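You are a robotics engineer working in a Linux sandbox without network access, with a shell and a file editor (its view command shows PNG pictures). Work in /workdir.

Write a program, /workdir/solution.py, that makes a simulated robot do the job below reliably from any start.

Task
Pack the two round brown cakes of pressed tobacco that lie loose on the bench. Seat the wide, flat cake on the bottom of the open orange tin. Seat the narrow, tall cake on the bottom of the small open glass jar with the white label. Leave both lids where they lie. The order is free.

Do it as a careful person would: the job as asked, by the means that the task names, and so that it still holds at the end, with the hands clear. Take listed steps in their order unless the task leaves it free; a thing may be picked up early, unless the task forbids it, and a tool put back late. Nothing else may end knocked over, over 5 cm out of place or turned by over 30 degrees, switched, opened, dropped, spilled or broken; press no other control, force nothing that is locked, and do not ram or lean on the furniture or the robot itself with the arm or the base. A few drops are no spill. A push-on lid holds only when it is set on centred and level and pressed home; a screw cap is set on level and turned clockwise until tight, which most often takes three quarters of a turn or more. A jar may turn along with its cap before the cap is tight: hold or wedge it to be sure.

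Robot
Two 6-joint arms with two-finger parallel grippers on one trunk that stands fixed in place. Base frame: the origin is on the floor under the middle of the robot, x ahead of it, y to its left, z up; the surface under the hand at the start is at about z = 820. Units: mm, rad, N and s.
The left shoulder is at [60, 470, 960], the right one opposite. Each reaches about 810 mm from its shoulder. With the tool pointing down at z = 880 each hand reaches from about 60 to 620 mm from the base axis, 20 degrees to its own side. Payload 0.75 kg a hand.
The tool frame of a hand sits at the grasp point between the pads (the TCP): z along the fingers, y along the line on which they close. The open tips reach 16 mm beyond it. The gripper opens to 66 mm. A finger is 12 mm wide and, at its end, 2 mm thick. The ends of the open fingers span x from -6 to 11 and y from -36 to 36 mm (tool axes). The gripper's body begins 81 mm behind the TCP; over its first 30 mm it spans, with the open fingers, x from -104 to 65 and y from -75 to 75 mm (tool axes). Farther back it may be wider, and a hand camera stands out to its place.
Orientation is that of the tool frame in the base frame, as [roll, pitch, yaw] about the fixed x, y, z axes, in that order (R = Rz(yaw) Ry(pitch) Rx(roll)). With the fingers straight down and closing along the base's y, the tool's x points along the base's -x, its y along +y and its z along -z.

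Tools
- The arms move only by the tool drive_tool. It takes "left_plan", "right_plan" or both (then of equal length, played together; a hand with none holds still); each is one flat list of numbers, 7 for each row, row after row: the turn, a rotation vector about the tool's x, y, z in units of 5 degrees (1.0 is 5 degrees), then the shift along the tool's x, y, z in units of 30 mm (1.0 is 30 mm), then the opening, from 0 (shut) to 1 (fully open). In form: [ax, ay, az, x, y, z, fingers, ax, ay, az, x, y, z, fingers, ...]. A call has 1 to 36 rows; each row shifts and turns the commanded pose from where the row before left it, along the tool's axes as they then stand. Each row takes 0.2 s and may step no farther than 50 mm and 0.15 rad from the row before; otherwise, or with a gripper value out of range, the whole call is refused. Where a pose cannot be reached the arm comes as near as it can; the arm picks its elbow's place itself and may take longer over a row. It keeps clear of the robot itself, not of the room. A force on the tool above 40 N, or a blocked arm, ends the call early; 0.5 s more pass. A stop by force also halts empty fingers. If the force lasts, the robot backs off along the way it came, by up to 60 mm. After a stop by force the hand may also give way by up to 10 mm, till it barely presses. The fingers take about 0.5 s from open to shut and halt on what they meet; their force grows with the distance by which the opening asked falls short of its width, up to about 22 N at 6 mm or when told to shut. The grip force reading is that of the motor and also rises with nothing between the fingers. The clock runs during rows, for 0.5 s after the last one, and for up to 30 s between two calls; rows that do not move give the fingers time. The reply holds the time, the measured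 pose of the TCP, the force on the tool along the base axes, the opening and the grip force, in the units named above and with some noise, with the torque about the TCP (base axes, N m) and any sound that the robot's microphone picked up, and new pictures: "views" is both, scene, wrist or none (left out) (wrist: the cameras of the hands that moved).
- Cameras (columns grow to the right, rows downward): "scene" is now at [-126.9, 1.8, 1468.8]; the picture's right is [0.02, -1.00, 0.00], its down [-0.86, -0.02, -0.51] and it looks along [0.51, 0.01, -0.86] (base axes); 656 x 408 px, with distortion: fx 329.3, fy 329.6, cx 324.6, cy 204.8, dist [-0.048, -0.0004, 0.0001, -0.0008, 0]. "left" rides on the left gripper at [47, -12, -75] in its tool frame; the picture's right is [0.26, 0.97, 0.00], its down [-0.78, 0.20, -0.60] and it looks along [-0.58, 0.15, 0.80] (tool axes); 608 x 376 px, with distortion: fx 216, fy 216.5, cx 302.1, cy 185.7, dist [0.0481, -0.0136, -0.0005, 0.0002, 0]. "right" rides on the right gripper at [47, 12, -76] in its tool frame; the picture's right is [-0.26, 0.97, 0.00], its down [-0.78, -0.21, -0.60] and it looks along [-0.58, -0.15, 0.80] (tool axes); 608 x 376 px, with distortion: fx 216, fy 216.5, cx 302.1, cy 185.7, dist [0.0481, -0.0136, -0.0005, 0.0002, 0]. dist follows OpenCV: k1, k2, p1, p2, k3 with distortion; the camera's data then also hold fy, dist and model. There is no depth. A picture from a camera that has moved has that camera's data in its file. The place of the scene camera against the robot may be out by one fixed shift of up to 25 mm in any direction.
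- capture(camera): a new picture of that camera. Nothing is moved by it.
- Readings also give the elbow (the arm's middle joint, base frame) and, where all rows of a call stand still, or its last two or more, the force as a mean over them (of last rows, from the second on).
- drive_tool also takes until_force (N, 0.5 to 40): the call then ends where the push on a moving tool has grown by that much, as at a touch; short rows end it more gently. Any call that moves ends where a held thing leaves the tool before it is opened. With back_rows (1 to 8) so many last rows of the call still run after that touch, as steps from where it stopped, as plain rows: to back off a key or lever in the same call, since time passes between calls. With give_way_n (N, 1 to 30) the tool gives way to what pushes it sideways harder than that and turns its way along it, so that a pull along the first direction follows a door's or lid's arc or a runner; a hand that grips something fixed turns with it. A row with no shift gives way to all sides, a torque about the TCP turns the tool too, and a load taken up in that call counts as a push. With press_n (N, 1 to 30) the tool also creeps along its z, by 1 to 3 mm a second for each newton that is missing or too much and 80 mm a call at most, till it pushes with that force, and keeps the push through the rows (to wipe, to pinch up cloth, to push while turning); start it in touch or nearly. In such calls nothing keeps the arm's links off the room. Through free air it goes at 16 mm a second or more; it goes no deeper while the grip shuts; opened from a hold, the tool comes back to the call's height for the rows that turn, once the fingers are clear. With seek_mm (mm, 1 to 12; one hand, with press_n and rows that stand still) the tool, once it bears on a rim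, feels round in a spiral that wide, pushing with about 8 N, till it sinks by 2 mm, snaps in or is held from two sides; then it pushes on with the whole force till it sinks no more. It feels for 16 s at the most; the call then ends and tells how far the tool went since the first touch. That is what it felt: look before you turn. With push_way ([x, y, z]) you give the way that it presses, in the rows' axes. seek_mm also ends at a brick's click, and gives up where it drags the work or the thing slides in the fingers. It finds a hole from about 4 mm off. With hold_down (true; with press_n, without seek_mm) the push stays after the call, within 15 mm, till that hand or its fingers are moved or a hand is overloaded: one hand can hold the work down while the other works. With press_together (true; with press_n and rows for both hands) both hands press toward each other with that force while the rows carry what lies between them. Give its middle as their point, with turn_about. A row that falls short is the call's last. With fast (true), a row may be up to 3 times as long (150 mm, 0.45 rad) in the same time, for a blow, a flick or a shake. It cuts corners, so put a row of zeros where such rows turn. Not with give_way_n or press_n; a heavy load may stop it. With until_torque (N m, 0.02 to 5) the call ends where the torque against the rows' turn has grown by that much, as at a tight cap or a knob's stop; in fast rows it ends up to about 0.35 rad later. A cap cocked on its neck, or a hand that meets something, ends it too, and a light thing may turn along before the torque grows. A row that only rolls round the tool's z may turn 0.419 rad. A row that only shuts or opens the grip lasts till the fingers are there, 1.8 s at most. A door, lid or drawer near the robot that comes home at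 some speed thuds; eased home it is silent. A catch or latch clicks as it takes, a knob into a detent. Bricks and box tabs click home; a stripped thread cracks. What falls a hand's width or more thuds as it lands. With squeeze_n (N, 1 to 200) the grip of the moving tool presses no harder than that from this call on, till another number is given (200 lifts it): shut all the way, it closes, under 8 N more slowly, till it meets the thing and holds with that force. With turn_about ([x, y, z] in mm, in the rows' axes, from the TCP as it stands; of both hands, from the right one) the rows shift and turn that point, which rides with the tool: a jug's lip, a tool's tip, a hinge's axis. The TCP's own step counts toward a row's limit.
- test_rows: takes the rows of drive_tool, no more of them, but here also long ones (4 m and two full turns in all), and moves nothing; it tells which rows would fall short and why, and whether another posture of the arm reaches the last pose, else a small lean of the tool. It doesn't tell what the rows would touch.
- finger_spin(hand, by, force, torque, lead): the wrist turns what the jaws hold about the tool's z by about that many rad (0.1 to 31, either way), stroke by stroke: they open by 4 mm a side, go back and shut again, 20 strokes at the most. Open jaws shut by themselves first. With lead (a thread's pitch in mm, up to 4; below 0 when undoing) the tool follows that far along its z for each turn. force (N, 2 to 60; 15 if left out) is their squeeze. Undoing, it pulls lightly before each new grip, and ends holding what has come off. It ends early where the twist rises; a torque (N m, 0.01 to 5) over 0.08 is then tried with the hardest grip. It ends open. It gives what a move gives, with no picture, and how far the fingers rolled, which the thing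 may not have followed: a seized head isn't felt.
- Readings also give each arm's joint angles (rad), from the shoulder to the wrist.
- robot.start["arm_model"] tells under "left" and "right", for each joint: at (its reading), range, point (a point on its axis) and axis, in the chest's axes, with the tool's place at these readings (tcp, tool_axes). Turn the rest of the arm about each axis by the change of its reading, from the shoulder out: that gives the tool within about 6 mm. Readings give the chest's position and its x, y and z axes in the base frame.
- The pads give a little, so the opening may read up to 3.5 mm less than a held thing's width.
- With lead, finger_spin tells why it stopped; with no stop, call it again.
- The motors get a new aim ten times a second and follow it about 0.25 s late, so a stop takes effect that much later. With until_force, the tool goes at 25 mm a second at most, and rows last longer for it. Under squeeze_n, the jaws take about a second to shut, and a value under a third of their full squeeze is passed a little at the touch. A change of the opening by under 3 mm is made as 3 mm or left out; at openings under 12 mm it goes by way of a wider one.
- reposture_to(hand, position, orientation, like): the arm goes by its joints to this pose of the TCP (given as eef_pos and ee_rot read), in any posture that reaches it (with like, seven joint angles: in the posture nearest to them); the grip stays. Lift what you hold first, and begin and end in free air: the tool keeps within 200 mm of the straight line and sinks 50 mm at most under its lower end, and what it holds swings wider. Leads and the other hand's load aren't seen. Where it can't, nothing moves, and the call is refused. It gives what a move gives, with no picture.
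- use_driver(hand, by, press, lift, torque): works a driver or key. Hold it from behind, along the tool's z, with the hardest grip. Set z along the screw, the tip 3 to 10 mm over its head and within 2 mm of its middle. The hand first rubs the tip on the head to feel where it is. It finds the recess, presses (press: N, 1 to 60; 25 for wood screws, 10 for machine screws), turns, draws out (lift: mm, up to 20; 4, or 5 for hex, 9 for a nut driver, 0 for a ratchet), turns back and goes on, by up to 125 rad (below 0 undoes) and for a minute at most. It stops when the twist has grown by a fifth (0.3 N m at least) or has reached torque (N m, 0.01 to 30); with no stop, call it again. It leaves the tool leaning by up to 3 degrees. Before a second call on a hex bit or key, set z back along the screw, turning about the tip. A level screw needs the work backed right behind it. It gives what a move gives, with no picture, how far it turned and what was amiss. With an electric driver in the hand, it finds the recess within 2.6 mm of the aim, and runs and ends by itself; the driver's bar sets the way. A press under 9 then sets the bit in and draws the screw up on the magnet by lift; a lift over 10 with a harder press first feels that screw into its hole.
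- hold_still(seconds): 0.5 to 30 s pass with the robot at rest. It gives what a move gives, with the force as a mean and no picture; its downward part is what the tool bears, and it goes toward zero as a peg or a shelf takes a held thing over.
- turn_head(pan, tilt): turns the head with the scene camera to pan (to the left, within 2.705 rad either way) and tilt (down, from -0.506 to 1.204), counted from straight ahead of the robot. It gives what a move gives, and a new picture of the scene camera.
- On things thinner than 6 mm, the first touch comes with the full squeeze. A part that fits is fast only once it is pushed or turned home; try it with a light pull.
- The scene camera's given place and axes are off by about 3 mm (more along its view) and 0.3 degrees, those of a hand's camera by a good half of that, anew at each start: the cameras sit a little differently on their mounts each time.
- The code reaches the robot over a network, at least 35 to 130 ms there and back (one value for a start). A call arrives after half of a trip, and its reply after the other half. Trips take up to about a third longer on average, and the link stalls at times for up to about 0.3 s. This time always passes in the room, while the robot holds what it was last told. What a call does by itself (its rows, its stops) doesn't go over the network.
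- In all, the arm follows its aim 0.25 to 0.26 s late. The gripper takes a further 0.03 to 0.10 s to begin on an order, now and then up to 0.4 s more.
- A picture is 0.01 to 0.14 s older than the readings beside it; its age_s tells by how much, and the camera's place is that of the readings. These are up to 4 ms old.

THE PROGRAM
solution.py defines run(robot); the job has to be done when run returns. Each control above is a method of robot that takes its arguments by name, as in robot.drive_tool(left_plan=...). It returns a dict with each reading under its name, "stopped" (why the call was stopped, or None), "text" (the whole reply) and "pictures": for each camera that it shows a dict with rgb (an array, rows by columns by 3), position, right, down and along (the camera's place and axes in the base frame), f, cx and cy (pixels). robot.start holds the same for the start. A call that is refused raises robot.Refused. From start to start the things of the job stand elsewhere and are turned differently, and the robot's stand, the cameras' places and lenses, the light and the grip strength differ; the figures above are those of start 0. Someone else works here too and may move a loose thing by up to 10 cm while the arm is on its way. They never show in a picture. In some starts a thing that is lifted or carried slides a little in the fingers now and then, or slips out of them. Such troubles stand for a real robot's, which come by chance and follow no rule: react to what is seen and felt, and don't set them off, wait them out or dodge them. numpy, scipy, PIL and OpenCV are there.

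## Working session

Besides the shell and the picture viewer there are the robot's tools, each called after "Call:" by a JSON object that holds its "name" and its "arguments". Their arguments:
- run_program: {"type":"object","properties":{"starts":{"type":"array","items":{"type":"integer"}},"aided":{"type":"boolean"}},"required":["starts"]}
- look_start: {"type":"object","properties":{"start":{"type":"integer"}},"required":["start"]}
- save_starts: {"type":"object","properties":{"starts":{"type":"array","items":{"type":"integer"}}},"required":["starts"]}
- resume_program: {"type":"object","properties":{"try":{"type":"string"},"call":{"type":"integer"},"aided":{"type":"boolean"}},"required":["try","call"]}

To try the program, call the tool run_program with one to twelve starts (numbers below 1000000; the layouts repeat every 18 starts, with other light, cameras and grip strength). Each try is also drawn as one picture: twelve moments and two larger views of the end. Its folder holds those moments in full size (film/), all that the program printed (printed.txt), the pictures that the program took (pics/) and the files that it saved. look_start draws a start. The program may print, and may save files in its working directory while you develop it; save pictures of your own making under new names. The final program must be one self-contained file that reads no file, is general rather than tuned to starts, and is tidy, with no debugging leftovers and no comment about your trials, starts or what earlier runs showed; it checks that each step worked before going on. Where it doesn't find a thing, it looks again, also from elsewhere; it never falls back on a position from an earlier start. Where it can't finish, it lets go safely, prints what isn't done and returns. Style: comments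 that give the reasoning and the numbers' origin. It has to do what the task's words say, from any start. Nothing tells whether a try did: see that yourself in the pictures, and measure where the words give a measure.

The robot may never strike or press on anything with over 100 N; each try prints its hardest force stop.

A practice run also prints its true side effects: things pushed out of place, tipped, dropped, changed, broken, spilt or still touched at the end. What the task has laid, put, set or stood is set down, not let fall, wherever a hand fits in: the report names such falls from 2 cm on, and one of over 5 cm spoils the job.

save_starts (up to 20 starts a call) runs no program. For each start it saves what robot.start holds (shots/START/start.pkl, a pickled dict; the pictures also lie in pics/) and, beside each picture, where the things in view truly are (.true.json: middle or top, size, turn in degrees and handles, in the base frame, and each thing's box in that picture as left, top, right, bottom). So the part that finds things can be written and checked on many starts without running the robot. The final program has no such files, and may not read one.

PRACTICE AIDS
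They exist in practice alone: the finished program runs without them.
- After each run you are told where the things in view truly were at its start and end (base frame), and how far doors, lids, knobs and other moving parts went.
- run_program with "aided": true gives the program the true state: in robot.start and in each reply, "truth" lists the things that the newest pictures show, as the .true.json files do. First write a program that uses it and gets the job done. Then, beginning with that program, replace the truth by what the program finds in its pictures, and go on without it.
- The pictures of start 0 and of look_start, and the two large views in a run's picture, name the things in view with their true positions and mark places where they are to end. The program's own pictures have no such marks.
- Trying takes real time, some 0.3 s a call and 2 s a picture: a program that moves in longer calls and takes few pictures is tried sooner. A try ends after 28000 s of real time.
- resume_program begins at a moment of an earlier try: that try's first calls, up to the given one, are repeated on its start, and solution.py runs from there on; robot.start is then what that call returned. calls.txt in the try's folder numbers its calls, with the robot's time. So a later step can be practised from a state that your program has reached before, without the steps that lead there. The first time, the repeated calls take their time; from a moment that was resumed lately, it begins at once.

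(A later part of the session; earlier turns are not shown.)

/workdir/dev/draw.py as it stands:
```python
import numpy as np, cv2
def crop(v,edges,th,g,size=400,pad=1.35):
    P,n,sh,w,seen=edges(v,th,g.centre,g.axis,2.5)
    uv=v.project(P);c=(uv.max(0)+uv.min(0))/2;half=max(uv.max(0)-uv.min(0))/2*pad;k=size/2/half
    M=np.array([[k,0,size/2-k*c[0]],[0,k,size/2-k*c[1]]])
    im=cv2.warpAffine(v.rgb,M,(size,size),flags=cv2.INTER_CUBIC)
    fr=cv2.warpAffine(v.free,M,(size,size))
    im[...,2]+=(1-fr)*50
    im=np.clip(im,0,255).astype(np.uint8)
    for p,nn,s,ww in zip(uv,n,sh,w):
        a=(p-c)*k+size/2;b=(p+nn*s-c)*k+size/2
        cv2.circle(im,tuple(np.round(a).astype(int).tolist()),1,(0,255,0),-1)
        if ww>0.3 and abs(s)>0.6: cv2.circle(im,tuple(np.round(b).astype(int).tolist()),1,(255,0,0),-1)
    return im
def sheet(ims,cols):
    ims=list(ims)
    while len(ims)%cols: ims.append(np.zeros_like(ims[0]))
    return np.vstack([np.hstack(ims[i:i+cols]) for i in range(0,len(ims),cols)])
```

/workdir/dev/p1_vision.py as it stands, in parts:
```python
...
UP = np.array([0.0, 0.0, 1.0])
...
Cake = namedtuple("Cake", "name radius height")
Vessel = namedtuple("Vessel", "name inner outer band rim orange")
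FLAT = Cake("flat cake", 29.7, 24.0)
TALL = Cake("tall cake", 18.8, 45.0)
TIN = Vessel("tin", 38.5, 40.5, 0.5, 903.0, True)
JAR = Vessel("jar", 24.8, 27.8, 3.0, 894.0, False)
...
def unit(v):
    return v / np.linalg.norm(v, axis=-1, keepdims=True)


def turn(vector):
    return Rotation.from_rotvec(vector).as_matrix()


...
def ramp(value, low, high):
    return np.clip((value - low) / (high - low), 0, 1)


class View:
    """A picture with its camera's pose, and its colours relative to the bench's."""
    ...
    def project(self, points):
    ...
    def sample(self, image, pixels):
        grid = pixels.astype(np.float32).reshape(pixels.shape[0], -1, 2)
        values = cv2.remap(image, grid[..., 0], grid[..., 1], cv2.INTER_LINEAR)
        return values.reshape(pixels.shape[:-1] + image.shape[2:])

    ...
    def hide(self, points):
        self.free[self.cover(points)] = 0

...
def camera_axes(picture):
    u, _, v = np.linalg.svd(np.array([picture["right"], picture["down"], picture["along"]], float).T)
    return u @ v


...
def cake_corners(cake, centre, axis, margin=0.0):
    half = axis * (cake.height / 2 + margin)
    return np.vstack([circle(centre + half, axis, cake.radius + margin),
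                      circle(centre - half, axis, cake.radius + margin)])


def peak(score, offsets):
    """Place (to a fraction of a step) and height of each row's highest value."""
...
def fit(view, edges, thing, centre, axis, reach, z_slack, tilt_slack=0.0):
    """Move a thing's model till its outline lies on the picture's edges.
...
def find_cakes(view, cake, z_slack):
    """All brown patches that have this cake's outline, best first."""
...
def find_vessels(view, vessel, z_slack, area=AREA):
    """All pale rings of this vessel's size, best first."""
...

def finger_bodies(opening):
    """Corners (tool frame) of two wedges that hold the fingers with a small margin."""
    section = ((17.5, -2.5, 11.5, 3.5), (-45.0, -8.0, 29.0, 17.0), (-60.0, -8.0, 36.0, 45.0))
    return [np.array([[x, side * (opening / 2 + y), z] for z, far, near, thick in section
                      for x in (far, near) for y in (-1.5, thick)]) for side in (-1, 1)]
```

```bash
cd /workdir; python3 - <<'EOF'
import re
s=open('dev/p1_vision.py').read()
s=s.replace('FLAT = Cake("flat cake", 29.7, 24.0)','FLAT = Cake("flat cake", 29.1, 24.0)').replace('TALL = Cake("tall cake", 18.8, 45.0)','TALL = Cake("tall cake", 18.45, 45.0)')
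s=s.replace('half = axis * (cake.height / 2 + margin)','half = axis * (cake.height / 2 - 1.2 + margin)')
s=s.replace('"name inner outer band rim orange"','"name inner outer band rim neck bore orange"')
s=re.sub(r'TIN = .*','TIN = Vessel("tin", 38.3, 40.3, 0.5, 903.0, 0.0, 38.3, True)',s)
s=re.sub(r'JAR = .*','JAR = Vessel("jar", 24.6, 27.6, 3.0, 894.0, 14.0, 23.0, False)',s)
s=s[:s.index('def finger_bodies')]
s+='''def finger_bodies(opening):
    """Corners (tool frame) of two wedges that hold the fingers with a small margin."""
    section = ((18.0, -3.2, 8.4, 3.0), (-50.0, -15.0, 27.0, 34.0))
    return [np.array([[x, side * (opening / 2 + y), z] for z, far, near, thick in section
                      for x in (far, near) for y in (-0.5, thick)]) for side in (-1, 1)]


def finger_edges(view, opening, centre, _axis, reach):
    """Points on the fingertips' expected outline (tool frame), and how far out the picture has it."""
    points, normals = [], []
    for side in (-1, 1):
        near = centre + [7.6, side * (opening / 2 + 0.5), 17.2]
        far = near - [10.0, 0, 0]
        lines = ((near, far - near, np.linspace(0.2, 0.8, 10)),
                 (near + [0, side * 2.25, 0], np.array([0.21, side * 0.41, -1]), np.linspace(3, 25, 12)),
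                 (far, np.array([-0.18, 0, -1]), np.linspace(3, 25, 12)))
        inside = view.project(centre + [2.6, side * (opening / 2 + 3), 0])
        for start, way, steps in lines:
            line = start + steps[:, None] * way
            pixels = view.project(line)
            along = unit(view.project(line + 0.1 * way) - pixels)
            normal = np.stack([along[:, 1], -along[:, 0]], 1)
            points.append(line)
            normals.append(normal * np.sign(np.sum(normal * (pixels - inside))))
    points, normals = np.vstack(points), np.vstack(normals)
    pixels, grey = view.project(points), view.rgb.mean(-1)
    offsets = np.arange(-reach, reach + 0.1, 0.5)

    def at(extra):
        return view.sample(grey, pixels[:, None] + normals[:, None] * (offsets + extra)[:, None])

    shift, height = peak((at(0.9) - at(-0.9)) * ramp(at(-2.5), 95, 75), offsets)
    return points, normals, shift, ramp(height, 10, 30), np.ones(len(points), bool)
'''
open('dev/p1_vision.py','w').write(s)
EOF
cat > dev/p2_arm.py <<'EOF'


TIP = np.array([2.6, 0.0, 16.0])
OPEN = 66.0
DOWN = np.diag([-1.0, 1.0, -1.0])


class Setback(Exception):
    """A step did not work out; the job is taken up again from a fresh look."""


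def about_z(angle):
    return turn(UP * angle)


def tool_axes(heading, lean):
    return about_z(heading) @ turn([0, -lean, 0]) @ DOWN


def level(vector):
    return vector * [1, 1, 0]


class Arm:
    def __init__(self, robot, side):
        self.robot, self.side = robot, side
        model = robot.start["arm_model"][side]
        joints = np.array(model["point"])
        self.shoulder = joints[1] + robot.start["chest position"]
        self.length = np.linalg.norm(joints[3] - joints[1]) + np.linalg.norm(joints[5] - joints[3])
        self.hand = np.linalg.norm(np.array(model["tcp"]) - joints[5])
        self.skew = np.eye(3)
        self.grip = OPEN
        self.read(robot.start)
        self.aim, self.aim_axes = self.position, self.read_axes
        picture = robot.start["pictures"][side]
        self.camera = self.read_axes.T @ (picture["position"] - self.position)
        self.camera_axes = self.read_axes.T @ camera_axes(picture)

    def read(self, reply):
        self.reply = reply
        self.position = np.array(reply[self.side + "_eef_pos"], float)
        self.read_axes = Rotation.from_euler("xyz", reply[self.side + "_ee_rot"]).as_matrix()
        self.opening = reply[self.side + "_grip_width"]

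    def bearing(self, point):
        return np.arctan2(point[1] - self.shoulder[1], point[0] - self.shoulder[0])

    def skew_at(self, point):
        swing = about_z(self.bearing(point))
        return swing @ self.skew @ swing.T

    @property
    def axes(self):
        return self.skew_at(self.position) @ self.read_axes

    def learn_vertical(self, seen_up, share=1.0):
        swing = about_z(self.bearing(self.position))
        self.skew = turn(swing.T @ np.cross(seen_up, UP) * share) @ self.skew

    def spare_reach(self, position, axes):
        return self.length - np.linalg.norm(position - self.hand * axes[:, 2] - self.shoulder)

    def send(self, aim, aim_axes, step, look=False, wait=1, **options):
        shift = aim - self.aim
        twist = Rotation.from_matrix(self.aim_axes.T @ aim_axes).as_rotvec()
        count = int(np.clip(np.ceil(max(np.linalg.norm(shift) / step, np.linalg.norm(twist) / 0.12)), 1, 36 - wait))
        plan = []
        for i in range(count):
            axes = self.aim_axes @ turn(twist * i / count)
            plan += [*(twist / count / np.radians(5)), *(axes.T @ shift / count / 30), self.grip / OPEN]
        plan += [0, 0, 0, 0, 0, 0, self.grip / OPEN] * wait
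        if look:
            options["views"] = "wrist"
        self.read(self.robot.drive_tool(**{self.side + "_plan": [float(v) for v in plan]}, **options))
        self.aim, self.aim_axes = aim, aim_axes
        if self.reply["stopped"]:
            self.aim, self.aim_axes = self.position, self.read_axes
            raise Setback(f"{self.side} arm stopped: {self.reply['stopped']}")

    def travel(self, position, axes, step=30.0, **options):
        self.send(position, self.skew_at(position).T @ axes, step, **options)

    def creep(self, position, axes, step=12.0, **options):
        sideways = about_z(self.bearing(position))[:, 1]
        lag = self.aim - self.position
        wanted = (position - self.position) @ sideways
        if abs(wanted) > 0.5:
            play = 0.003 * np.linalg.norm(level(position - self.shoulder))
            lag = lag + sideways * (np.sign(wanted) * max(play, np.sign(wanted) * lag @ sideways) - lag @ sideways)
        aim_axes = self.skew_at(position).T @ axes @ self.read_axes.T @ self.aim_axes
        self.send(position + lag, aim_axes, step, **options)

    def set_grip(self, opening, **options):
        self.grip = float(np.clip(opening, 0, OPEN))
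        self.send(self.aim, self.aim_axes, 1.0, **options)

    def picture(self):
        if self.side not in self.reply.get("pictures", {}):
            self.reply = {**self.reply, "pictures": self.robot.capture(camera=self.side)["pictures"]}
        return self.reply["pictures"][self.side]

    def view(self):
        axes = self.axes
        return View(self.picture(), self.position + axes @ self.camera, axes @ self.camera_axes,
                    [self.position + body @ axes.T for body in finger_bodies(self.opening)])

    def find_fingertips(self):
        view = View(self.picture(), self.camera, self.camera_axes)
        tips = fit(view, finger_edges, self.opening, np.zeros(3), UP, 8.0, 3.0)
        if tips.quality > 0.6 and np.linalg.norm(tips.centre) < 7:
            self.camera = self.camera - tips.centre
        return tips
EOF
cat > dev/p3_job.py <<'EOF'


DEPTH = 6.0
SQUEEZE = 6.0


def survey(robot):
    view = View(robot.capture(camera="scene")["pictures"]["scene"])
    places = {}
    for cake in (FLAT, TALL):
        found = [s for o, s in find_cakes(view, cake, 3.0) if o > 0.55 and s.quality > 0.7]
        if found:
            places[cake] = found[0].centre
    for vessel in (TIN, JAR):
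        found = [s for o, s, orange in find_vessels(view, vessel, 3.0) if s.quality > 0.6 and (orange > 0.05) == vessel.orange]
        if found:
            places[vessel] = found[0].centre
    return places


def see_cake(arm, cake, guess=None):
    view = arm.view()
    if guess is None:
        guess = [s for o, s in find_cakes(view, cake, 10.0) if o > 0.7][0].centre
    return fit(view, cake_edges, cake, guess, UP, 8.0, 20.0, 0.1)


def pack(robot, arm, cake, vessel, places):
    lean = 0.0
    heading = arm.bearing(places[cake])
    axes = tool_axes(heading, lean)
    spot = places[cake]
    arm.travel(level(spot) + UP * 990, axes, look=True)
    print('tips', arm.find_fingertips())
    s = see_cake(arm, cake)
    for clear in (70, 35, 18, 7, -DEPTH):
        print(clear, s, 'tip-top', arm.position + axes @ TIP - s.centre - UP * cake.height / 2)
        if clear > 10:
            arm.learn_vertical(s.axis)
            s = see_cake(arm, cake, arm.position + turn(np.cross(s.axis, UP)) @ (s.centre - arm.position))
        target = s.centre + UP * (cake.height / 2 + clear) - axes @ TIP
        arm.creep(target, axes, look=True)
        print('  miss', arm.position - target, arm.reply[arm.side + '_wrist_force'])
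        s = see_cake(arm, cake, s.centre)
    print(s, 'tip-top', arm.position + axes @ TIP - s.centre - UP * cake.height / 2)
    arm.set_grip(0, squeeze_n=SQUEEZE, look=True, wait=3)
    s = see_cake(arm, cake, s.centre)
    held = arm.axes.T @ (s.centre - arm.position)
    print('grip', arm.opening, arm.reply[arm.side + '_gripper_force'], held, s)
    high = vessel.rim + vessel.neck + 20 + cake.height + 16
    arm.travel(level(arm.position) + UP * high, axes, step=20, look=True)
    s = see_cake(arm, cake, arm.position + arm.axes @ held)
    held = arm.axes.T @ (s.centre - arm.position)
    print('lifted', arm.opening, arm.reply[arm.side + '_gripper_force'], held, s)
    axes = tool_axes(arm.bearing(places[vessel]), lean)
    aside = -np.sign(arm.camera[1]) * axes[:, 1] * (vessel.outer + cake.radius)
    arm.travel(level(places[vessel] + aside) + UP * (high + 15), axes, step=20, look=True)

    def look():
        s = see_cake(arm, cake, arm.position + arm.axes @ held)
        view = arm.view()
        view.hide(cake_corners(cake, s.centre, s.axis, 1.0))
        return s, view
    s, view = look()
    m = find_vessels(view, vessel, 10.0)[0][1]
    m = fit(view, rim_edges, vessel, m.centre, UP, 4.0, 20.0, 0.02)
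    print('mouth', m)
    final = (cake.height - DEPTH) + (8 if vessel is TIN else -1)
    for clear in (22, 12, 5, -final / 2, -final + 4, -final):
        held = arm.axes.T @ (s.centre - arm.position)
        target = m.centre + UP * (vessel.neck + clear + cake.height / 2) - axes @ held
        arm.creep(target, axes, look=True)
        s, view = look()
        m = fit(view, rim_edges, vessel, m.centre, UP, 8.0, 0.3)
        print(clear, 'miss', arm.position - target, arm.reply[arm.side + '_wrist_force'], 'held', held, np.degrees(s.axis[:2]), f'{s.quality:.2f} {s.seen:.2f}', 'mouth', m.centre, f'{m.quality:.2f} {m.seen:.2f}', s.centre - m.centre)
    arm.set_grip(arm.opening + 5, look=True, wait=3)
    print('released', arm.opening, arm.reply['text'][-300:])
    arm.travel(level(arm.position) + UP * 990, axes, step=15, look=True)


def run(robot):
    np.set_printoptions(suppress=True, precision=2, linewidth=200)
    arms = {side: Arm(robot, side) for side in ("left", "right")}

    def park(arm):
        spot = np.array([300.0, np.sign(arm.shoulder[1]) * 300, 1100.0])
        arm.grip = OPEN
        arm.travel(spot, tool_axes(arm.bearing(spot), 0.0))
    for arm in arms.values():
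        park(arm)
    robot.turn_head(pan=0.0, tilt=0.9)
    for side, cake, vessel in (("right", FLAT, TIN), ("left", TALL, JAR)):
        places = survey(robot)
        print({k.name: v for k, v in places.items()})
        pack(robot, arms[side], cake, vessel, places)
        park(arms[side])
EOF
cat > dev/wrap.py <<'EOF'


_run = run


class _Log:
    def __init__(self, robot):
        self._r, self.start, self.Refused, self.log = robot, robot.start, robot.Refused, [("start", {}, robot.start)]

    def __getattr__(self, name):
        f = getattr(self._r, name)

        def call(**k):
            r = f(**k)
            self.log.append((name, k, r))
            return r
        return call


def run(robot):
    import pickle
    r = _Log(robot)
    try:
        _run(r)
    finally:
        pickle.dump(r.log, open("log.pkl", "wb"))
EOF
cat > dev/build.sh <<'EOF'
cd /workdir; cat dev/p1_vision.py dev/p2_arm.py dev/p3_job.py > dev/sol.py; cat dev/sol.py dev/wrap.py > solution.py; python3 -c "import solution"
EOF
sh dev/build.sh
```

```text
(no output)
```

Call:
{"name": "run_program", "arguments": {"starts": [0]}}

```text
start 0: the program ran to its end; ended at 69 s after 41 calls; force stops 0; side effects: tin open was pushed out of place; picture: runs/004_start0/film.png
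truly, at the start (base frame, mm): pressed tobacco cake middle [345.0, -285.0, 832.0], turned 77.0 degrees; tin open top [386.0, -156.0, 824.0], turned 45.0 degrees; pressed tobacco cake middle [249.0, 201.0, 842.0], turned -89.0 degrees; jar top [366.0, 165.0, 824.0], turned 41.0 degrees; tobacco tin middle [386.0, -156.0, 861.0], turned 45.0 degrees; sample jar middle [366.0, 165.0, 864.0], turned 41.0 degrees; second flip-top pack lid middle [490.0, 200.0, 915.0], turned to -0.0 degrees (shut 0.0, open 130.0); cigarette middle [450.0, 80.0, 828.0], turned -89.0 degrees; flip-top pack middle [490.0, 200.0, 860.0], turned -98.0 degrees; cigarette middle [473.0, 80.0, 828.0], turned -88.0 degrees; flip-top pack lid middle [510.0, 283.0, 904.0], turned to 115.0 degrees (shut 0.0, open 130.0); cigarette tray middle [485.0, 80.0, 829.0], turned -90.0 degrees; cigarette middle [496.0, 80.0, 828.0], turned -91.0 degrees; flip-top pack middle [480.0, 280.0, 860.0], turned -85.0 degrees; tobacco pouch middle [554.0, -100.0, 826.0]; lid middle [350.0, 330.0, 827.0], turned -90.0 degrees
truly, at the end (base frame, mm): pressed tobacco cake middle [447.0, -211.0, 836.0], turned 130.0 degrees; pressed tobacco cake middle [365.0, 166.0, 846.0], turned -77.0 degrees; jar top [366.0, 165.0, 824.0], turned 41.0 degrees; lid middle [350.0, 330.0, 827.0], turned -90.0 degrees; second flip-top pack lid middle [490.0, 200.0, 915.0], turned to -0.0 degrees (shut 0.0, open 130.0); flip-top pack lid middle [510.0, 283.0, 904.0], turned to 115.0 degrees (shut 0.0, open 130.0); sample jar middle [366.0, 165.0, 864.0], turned 41.0 degrees; tobacco tin middle [442.0, -209.0, 861.0], turned 77.0 degrees; flip-top pack middle [480.0, 280.0, 860.0], turned -85.0 degrees; flip-top pack middle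 [490.0, 200.0, 860.0], turned -98.0 degrees; cigarette pack middle [485.0, 380.0, 831.0], turned -87.0 degrees; cigarette pack middle [485.0, 465.0, 831.0], turned -94.0 degrees; lid middle [550.0, -280.0, 827.0], turned -90.0 degrees; cigarette middle [450.0, 80.0, 828.0], turned -89.0 degrees; cigarette middle [473.0, 80.0, 828.0], turned -88.0 degrees; cigarette tray middle [485.0, 80.0, 829.0], turned -90.0 degrees
truly, parts that move: second flip-top pack lid turns from 0 (shut) to 130 (open) degrees: -0 at the start, -0 to -0 on the way, -0 at the end; flip-top pack lid turns from 0 (shut) to 130 (open) degrees: 115 at the start, 115 to 115 on the way, 115 at the end; stationery drawer slides from 0 (shut) to 348 (open) mm: 0 at the start, 0 to 0 on the way, 0 at the end; bench scale tare button slides from 0 (shut) to 2 (open) mm: -0 at the start, -0 to -0 on the way, -0 at the end; pouch sealer timer dial turns from 0 (shut) to 120 (open) degrees: 0 at the start, 0 to 0 on the way, 0 at the end; pouch drawer slides from 0 (shut) to 348 (open) mm: 0 at the start, 0 to 0 on the way, 0 at the end; film wrapper power switch turns from 0 (shut) to 90 (open) degrees: 0 at the start, 0 to 0 on the way, 0 at the end
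ray([243.33, 202.28, 843.77]), axis=array([-0.01, -0.  ,  1.  ]), quality=np.float64(1.0), seen=np.float64(1.0)) tip-top [-1.42  0.11 33.63]
  miss [1.59 0.   1.34] [1.1, -0.7, 6.0]
7 Sighting(centre=array([243.81, 202.14, 843.65]), axis=array([ 0., -0.,  1.]), quality=np.float64(1.0), seen=np.float64(1.0)) tip-top [ 0.69 -0.05 19.45]
  miss [-0.41 -0.05  0.55] [1.9, -1.5, 6.2]
-6.0 Sighting(centre=array([244.13, 202.44, 843.36]), axis=array([-0., -0.,  1.]), quality=np.float64(1.0), seen=np.float64(1.0)) tip-top [-0.73 -0.34  7.84]
  miss [ 1.37  0.16 -0.56] [0.4, -2.4, 6.0]
Sighting(centre=array([245.18, 202.42, 843.38]), axis=array([-0., -0.,  1.]), quality=np.float64(0.9791666666666666), seen=np.float64(1.0)) tip-top [ 0.33  0.18 -6.58]
grip 36.8 6.0 [ 2.04 -0.27 29.23] Sighting(centre=array([245.28, 202.45, 843.68]), axis=array([-0.01, -0.  ,  1.  ]), quality=np.float64(1.0), seen=np.float64(0.7395833333333334))
lifted 36.8 6.0 [ 1.78 -0.19 29.56] Sighting(centre=array([243.17, 203.11, 951.6 ]), axis=array([ 0.01, -0.02,  1.  ]), quality=np.float64(1.0), seen=np.float64(0.7395833333333334))
mouth Sighting(centre=array([360.61, 163.27, 897.53]), axis=array([0.01, 0.  , 1.  ]), quality=np.float64(1.0), seen=np.float64(0.7916666666666666))
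22 miss [ 1.46 -2.38 -0.19] [3.2, -2.2, 2.5] held [ 1.78 -0.17 29.76] [-0.31  0.62] 1.00 0.74 mouth [359.12 165.14 897.5 ] 0.96 0.59 [ 2.99 -4.38 58.36]
12 miss [ 0.92  0.22 -2.14] [6.1, -6.6, 3.8] held [ 1.77 -0.2  29.73] [-0.16 -0.06] 1.00 0.74 mouth [359.97 165.3  897.5 ] 1.00 0.53 [-0.11  0.31 46.48]
5 miss [0.12 0.5  0.67] [5.9, -5.8, 4.2] held [ 1.84 -0.21 29.64] [-0.31 -0.01] 1.00 0.74 mouth [360.49 165.4  897.5 ] 1.00 0.53 [-0.48  0.52 42.2 ]
-19.0 miss [ 0.57 -0.19  6.59] [1.5, -1.1, 5.8] held [ 1.86 -0.23 29.61] [-1.12  0.9 ] 0.99 0.75 mouth [361.11 165.6  897.5 ] 1.00 0.53 [ 0.43 -0.74 24.13]
-34.0 miss [-0.59 -0.43 -0.84] [1.1, -2.0, 5.7] held [ 1.8  -0.22 29.54] [-4.69  0.68] 0.74 0.73 mouth [362.01 165.74 897.46] 0.93 0.46 [-0.48 -0.69  1.64]
-38.0 miss [ 0.14  0.58 -0.05] [-9.8, 8.6, 1.6] held [ 1.12  0.43 29.59] [-3.12  5.52] 0.73 0.73 mouth [362.11 165.94 897.44] 0.93 0.45 [ 0.56 -1.44 -3.01]
released 41.8 rce: 0.0
right_joint angles: [0.611, -0.29, 0.0, 1.752, 0.002, 1.56, 0.0]
right_elbow: [36.9, -486.1, 1265.0]
left joints allow a turn about the tool's z of: [2.967, -3.142]
chest position: [0.2, 0.0, 960.0]
chest axes: [[1.0, 0.0, 0.0], [0.0, 1.0, 0.0], [0.0, 0.0, 1.0]]
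head pan, tilt: [0.0, 0.902]
```

```bash
cd /workdir/runs/004_start0; sed -e 's/np.float64//g; s/array//g; s/Sighting//g' printed.txt | head -34 | cut -c1-230; cat calls.txt | cut -c1-150 | sed -n 10,26p
```

```text
{'flat cake': ([ 334.15, -296.71,  831.7 ]), 'tall cake': ([240.69, 186.04, 841.4 ]), 'tin': ([ 375.95, -169.35,  902.24]), 'jar': ([357.02, 150.01, 893.4 ])}
tips (centre=([ 1.  ,  0.18, -1.59]), axis=([ 0., -0.,  1.]), quality=(0.8823529411764706), seen=(1.0))
70 (centre=([ 341.93, -278.23,  835.1 ]), axis=([-0.06, -0.07,  1.  ]), quality=(0.9895833333333334), seen=(1.0)) tip-top [-10.72 -18.66 133.2 ]
  miss [0.61 0.57 0.36] [2.2, -0.9, 7.8]
35 (centre=([ 336.87, -286.96,  832.93]), axis=([-0.04, -0.  ,  1.  ]), quality=(1.0), seen=(1.0)) tip-top [-3.77 -1.43 71.67]
  miss [0.75 1.47 0.05] [1.6, 0.7, 6.8]
18 (centre=([ 336.83, -285.64,  832.13]), axis=([-0.01,  0.  ,  1.  ]), quality=(0.9895833333333334), seen=(1.0)) tip-top [-3.13  0.15 35.87]
  miss [ 0.52 -0.33 -1.01] [2.2, 0.0, 6.2]
7 (centre=([ 338.35, -284.66,  831.75]), axis=([0.  , 0.01, 1.  ]), quality=(0.9375), seen=(1.0)) tip-top [-1.55 -1.03 17.35]
  miss [-0.35 -0.13  0.45] [2.1, 0.3, 6.6]
-6.0 (centre=([ 339.35, -284.57,  831.59]), axis=([0., 0., 1.]), quality=(0.9270833333333334), seen=(1.0)) tip-top [-1.35 -0.22  7.61]
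  miss [0.25 0.88 0.31] [1.5, 0.1, 7.0]
(centre=([ 341.14, -283.97,  831.73]), axis=([0.01, 0.01, 1.  ]), quality=(0.8876404494382022), seen=(0.9270833333333334)) tip-top [-1.54  0.28 -5.83]
grip 57.0 5.4 [ 1.7   0.48 21.63] (centre=([ 340.42, -283.22,  831.87]), axis=([0.  , 0.02, 1.  ]), quality=(0.8421052631578947), seen=(0.7916666666666666))
lifted 57.0 5.7 [ 1.55  0.42 21.84] (centre=([ 337.71, -284.21,  933.6 ]), axis=([-0.  ,  0.01,  1.  ]), quality=(0.8461538461538461), seen=(0.8125))
mouth (centre=([ 373.22, -154.33,  904.02]), axis=([0.01, 0.01, 1.  ]), quality=(0.7413793103448276), seen=(0.6041666666666666))
22 miss [-0.03  0.64  3.78] [-2.3, -2.3, 4.3] held [ 1.35  0.48 21.79] [ 0.33 -0.71] 0.86 0.81 mouth [ 374.63 -158.93  904.04] 0.52 0.48 [-1.66  5.19 37.76]
12 miss [1.03 1.55 1.96] [1.7, 2.2, 6.0] held [ 1.59  0.57 21.8 ] [-1.56 -0.75] 0.82 0.80 mouth [ 375.9  -158.76  904.01] 0.55 0.49 [-0.28  1.47 25.93]
5 miss [ 0.5  -0.59 -0.06] [0.9, 2.1, 5.4] held [ 1.75  0.63 21.85] [-0.72 -0.33] 0.82 0.80 mouth [ 376.79 -158.29  903.99] 0.50 0.46 [-0.41 -0.99 17.08]
-13.0 miss [ 1.12 -0.52  0.68] [2.5, 1.2, 6.6] held [ 1.71  0.65 21.73] [ 1.05 -0.33] 0.62 0.80 mouth [ 378.53 -157.47  903.97] 0.42 0.47 [-0.29 -1.35 -0.05]
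-22.0 miss [0.09 0.82 0.25] [3.6, 2.6, 7.1] held [ 1.44  0.48 21.47] [-1.8  -0.52] 0.73 0.80 mouth [ 379.18 -156.59  904.04] 0.54 0.74 [ -0.73  -0.09 -10.06]
-26.0 miss [ 0.73 -0.43  1.14] [1.8, 3.5, 7.7] held [ 1.57  0.64 21.72] [-1.01 -0.91] 0.75 0.80 mouth [ 379.46 -156.52  904.07] 0.54 0.73 [  0.47  -0.42 -12.83]
released 57.4 0.0
right_joint angles: [0.775, 0.309, 0.0, 1.66, -0.003, 1.047, 0.012]
right_elbow: [166.0, -366.0, 1228.0]
right joints allow a turn about the tool's z of: [2.967, -2.967]
chest position: [0.2, 0.0, 960.0]
chest axes: [[1.0, 0.0, 0.0], [0.0, 1.0, 0.0], [0.0, 0.0, 1.0]]
head pan, tilt: [0.0, 0.902]
{'tall cake': ([240.67, 186.07, 841.42]), 'tin': ([ 431.39, -221.98,  903.18]), 'jar': ([356.94, 150.02, 893.44])}
tips (centre=([-2.18,  1.82,  0.34]), axis=([0., 0., 1.]), quality=(0.9117647058823529), seen=(1.0))
70 (centre=([232.71, 194.17, 841.56]), axis=([0.05, 0.05, 1.  ]), quality=(1.0), seen=(1.0)) tip-top [  7.    -4.87 115.54]
  miss [ 2.26 -1.24  0.57] [-1.0, -1.3, 5.9]
35 (centre=([243.01, 200.88, 843.65]), axis=([-0.01,  0.01,  1.  ]), quality=(1.0), seen=(1.0)) tip-top [-0.41 -0.68 68.65]
10 14.3 s drive_tool
11 16.5 s drive_tool
12 18.5 s drive_tool
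13 20.4 s drive_tool
14 23.0 s drive_tool
15 24.2 s drive_tool
16 25.3 s drive_tool
17 26.5 s drive_tool
18 27.5 s drive_tool
19 28.5 s drive_tool
20 35.5 s drive_tool
21 37.5 s drive_tool
22 39.6 s drive_tool
23 39.7 s capture
24 41.9 s drive_tool
25 43.5 s drive_tool
26 45.0 s drive_tool
```

View /workdir/runs/004_start0/film.png

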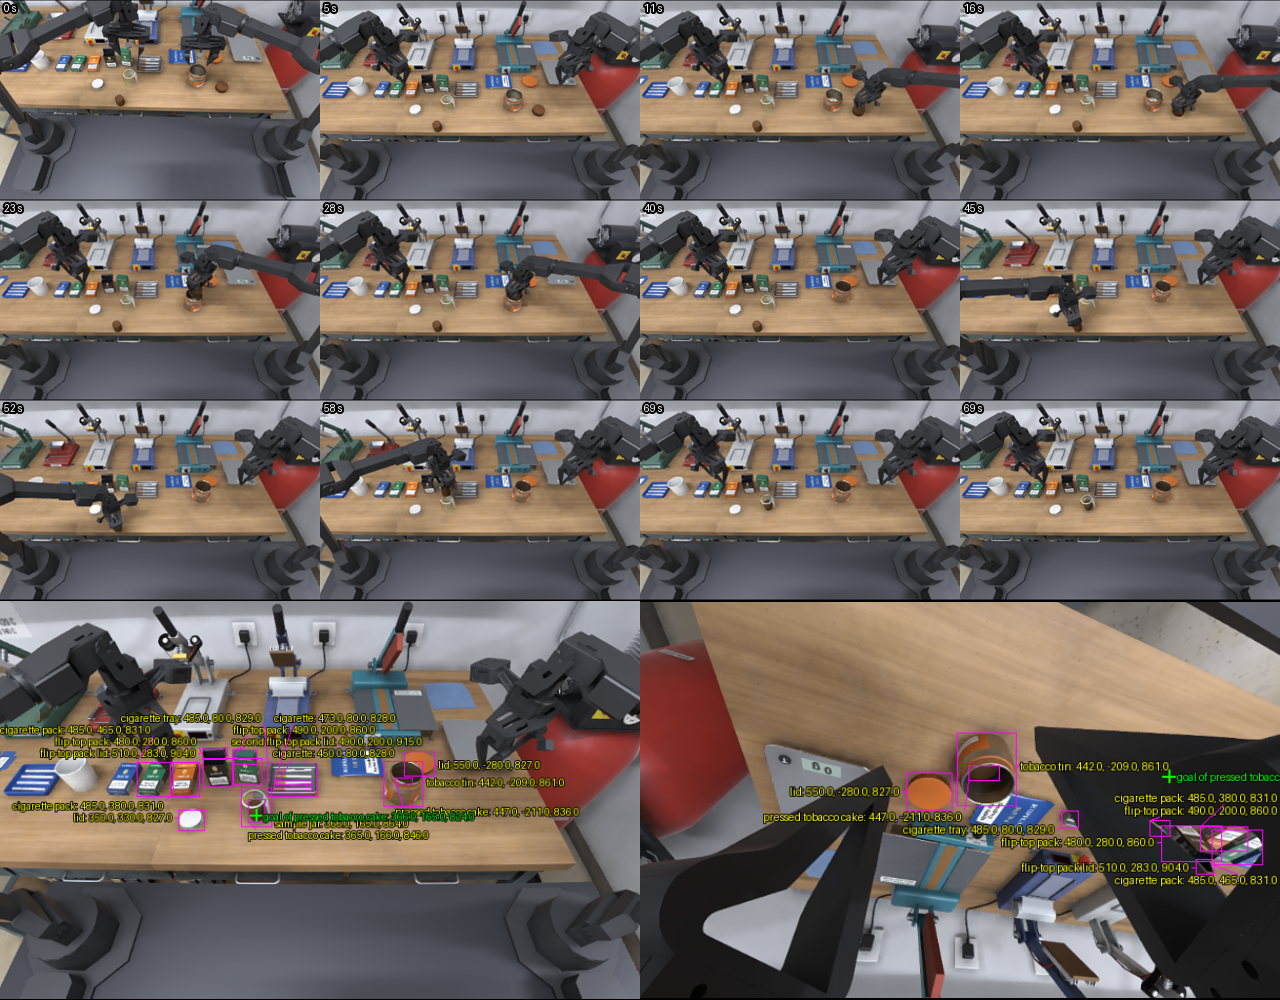

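```bash
cd /workdir; cat > dev/show.py <<'EOF'
import sys,pickle,numpy as np,cv2
sys.path.insert(0,'/workdir/dev')
from draw import sheet
L=pickle.load(open(sys.argv[1]+'/log.pkl','rb'));ims=[]
idx=[]
for a in sys.argv[2].split(','):
    b=a.split('-'); idx+=range(int(b[0]),int(b[-1])+1)
for i in idx:
    if i>=len(L): break
    n,k,r=L[i]
    h='left' if 'left_plan' in k else 'right' if 'right_plan' in k else None
    if h: print(i,h,r['time_s'],r[h+'_eef_pos'],r[h+'_wrist_force'],r[h+'_grip_width'],r[h+'_gripper_force'],r['stopped'],[l for l in r['text'].split('\n') if not l.startswith(('left','right','chest','head','time'))])
    for c,p in r.get('pictures',{}).items():
        im=p['rgb'][:225,150:450] if c!='scene' and len(sys.argv)<4 else p['rgb']
        im=cv2.resize(im,(400,300) if len(sys.argv)<4 else (600,372),interpolation=cv2.INTER_CUBIC).copy()
        cv2.putText(im,f'{i} {c}',(5,18),0,.6,(0,255,0),2);ims.append(im)
cv2.imwrite('/tmp/b.png',sheet(ims,3 if len(sys.argv)<4 else 2)[...,::-1])
EOF
python3 dev/show.py runs/004_start0 11,13-15,17-22,36-37
```

```text
11 right 16.5 [342.1, -282.7, 853.5] [-0.5, -1.0, 4.3] 57.0 5.4 None []
13 right 20.4 [422.4, -220.5, 979.7] [-12.4, -9.8, -5.8] 57.0 6.0 None []
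14 right 23.0 [374.5, -153.1, 963.6] [-2.3, -2.3, 4.3] 57.0 5.3 None []
15 right 24.2 [377.2, -156.7, 951.8] [1.7, 2.2, 6.0] 57.0 5.5 None []
17 right 26.5 [379.6, -158.1, 925.4] [2.5, 1.2, 6.6] 57.0 5.8 None []
18 right 27.5 [380.0, -156.0, 915.7] [3.6, 2.6, 7.1] 57.0 5.9 None []
19 right 28.5 [381.5, -156.4, 912.9] [1.8, 3.5, 7.7] 56.8 5.7 None []
20 right 35.5 [381.6, -156.4, 912.9] [1.6, 2.0, 2.1] 57.4 0.0 None []
21 right 37.5 [380.6, -158.0, 975.4] [0.4, -0.5, -11.0] 57.4 0.1 None []
22 right 39.6 [302.2, -299.8, 1098.7] [8.8, 8.0, 5.1] 66.0 0.1 None []
36 left 61.5 [362.5, 164.0, 951.2] [1.5, -1.1, 5.8] 36.8 5.7 None []
37 left 62.7 [361.9, 164.0, 928.7] [1.1, -2.0, 5.7] 36.8 6.3 None []
```

View /tmp/b.png

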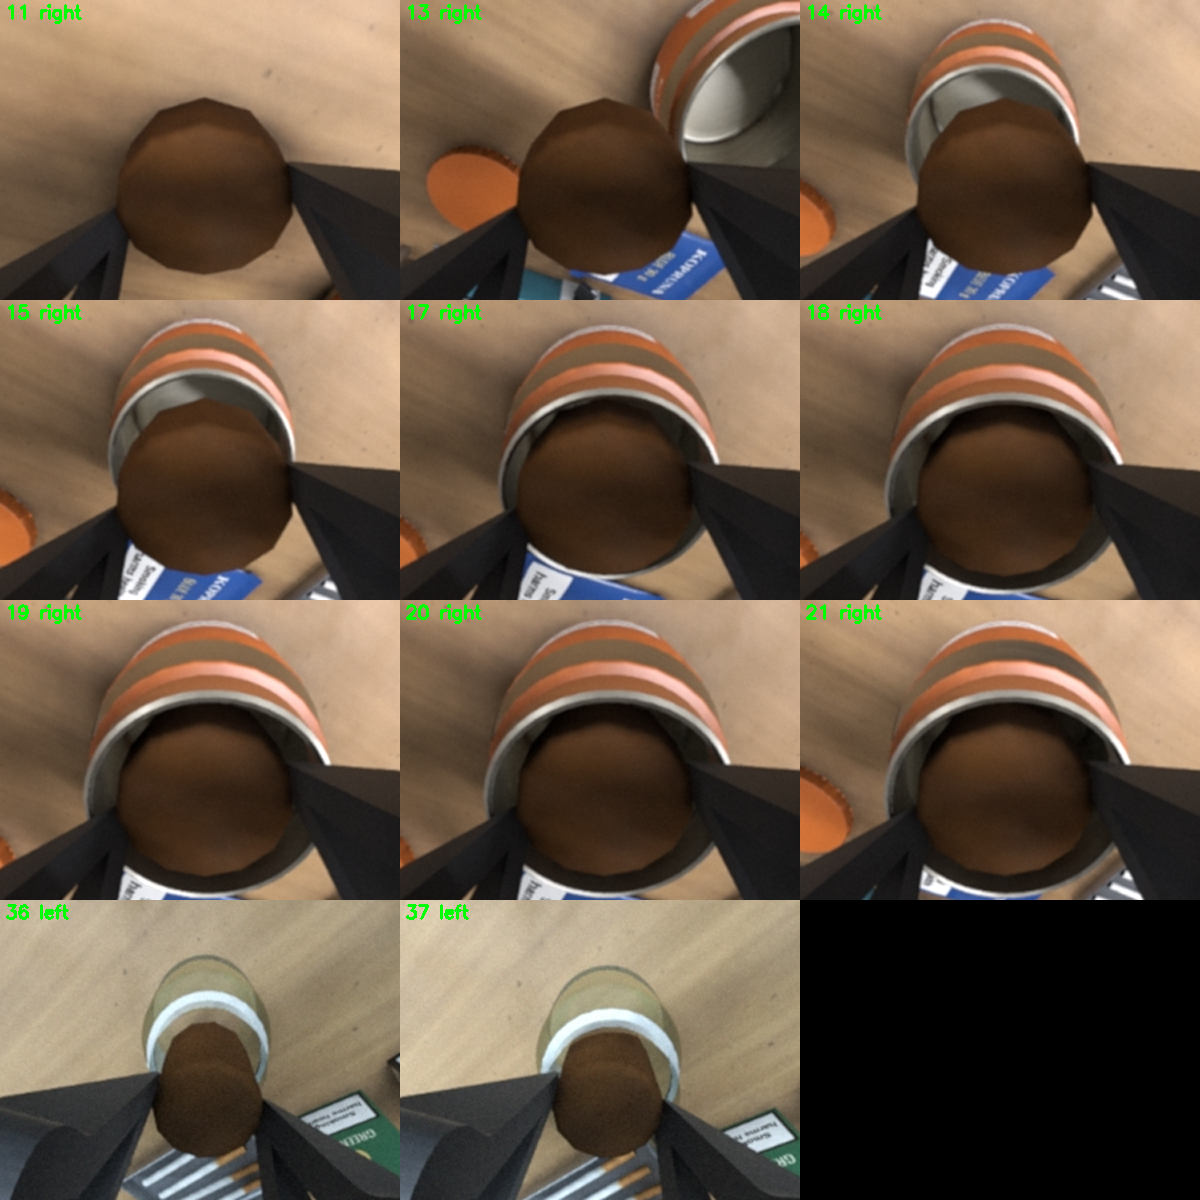

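```bash
cd /workdir; python3 - <<'EOF'
s=open('dev/p3_job.py').read()
s=s.replace("(8 if vessel is TIN else -1)","(1 if vessel is TIN else -1)")
s=s.replace("print('released', arm.opening, arm.reply['text'][-300:])","print('released', arm.opening)")
open('dev/p3_job.py','w').write(s)
EOF
sh dev/build.sh
```

```text
(no output)
```

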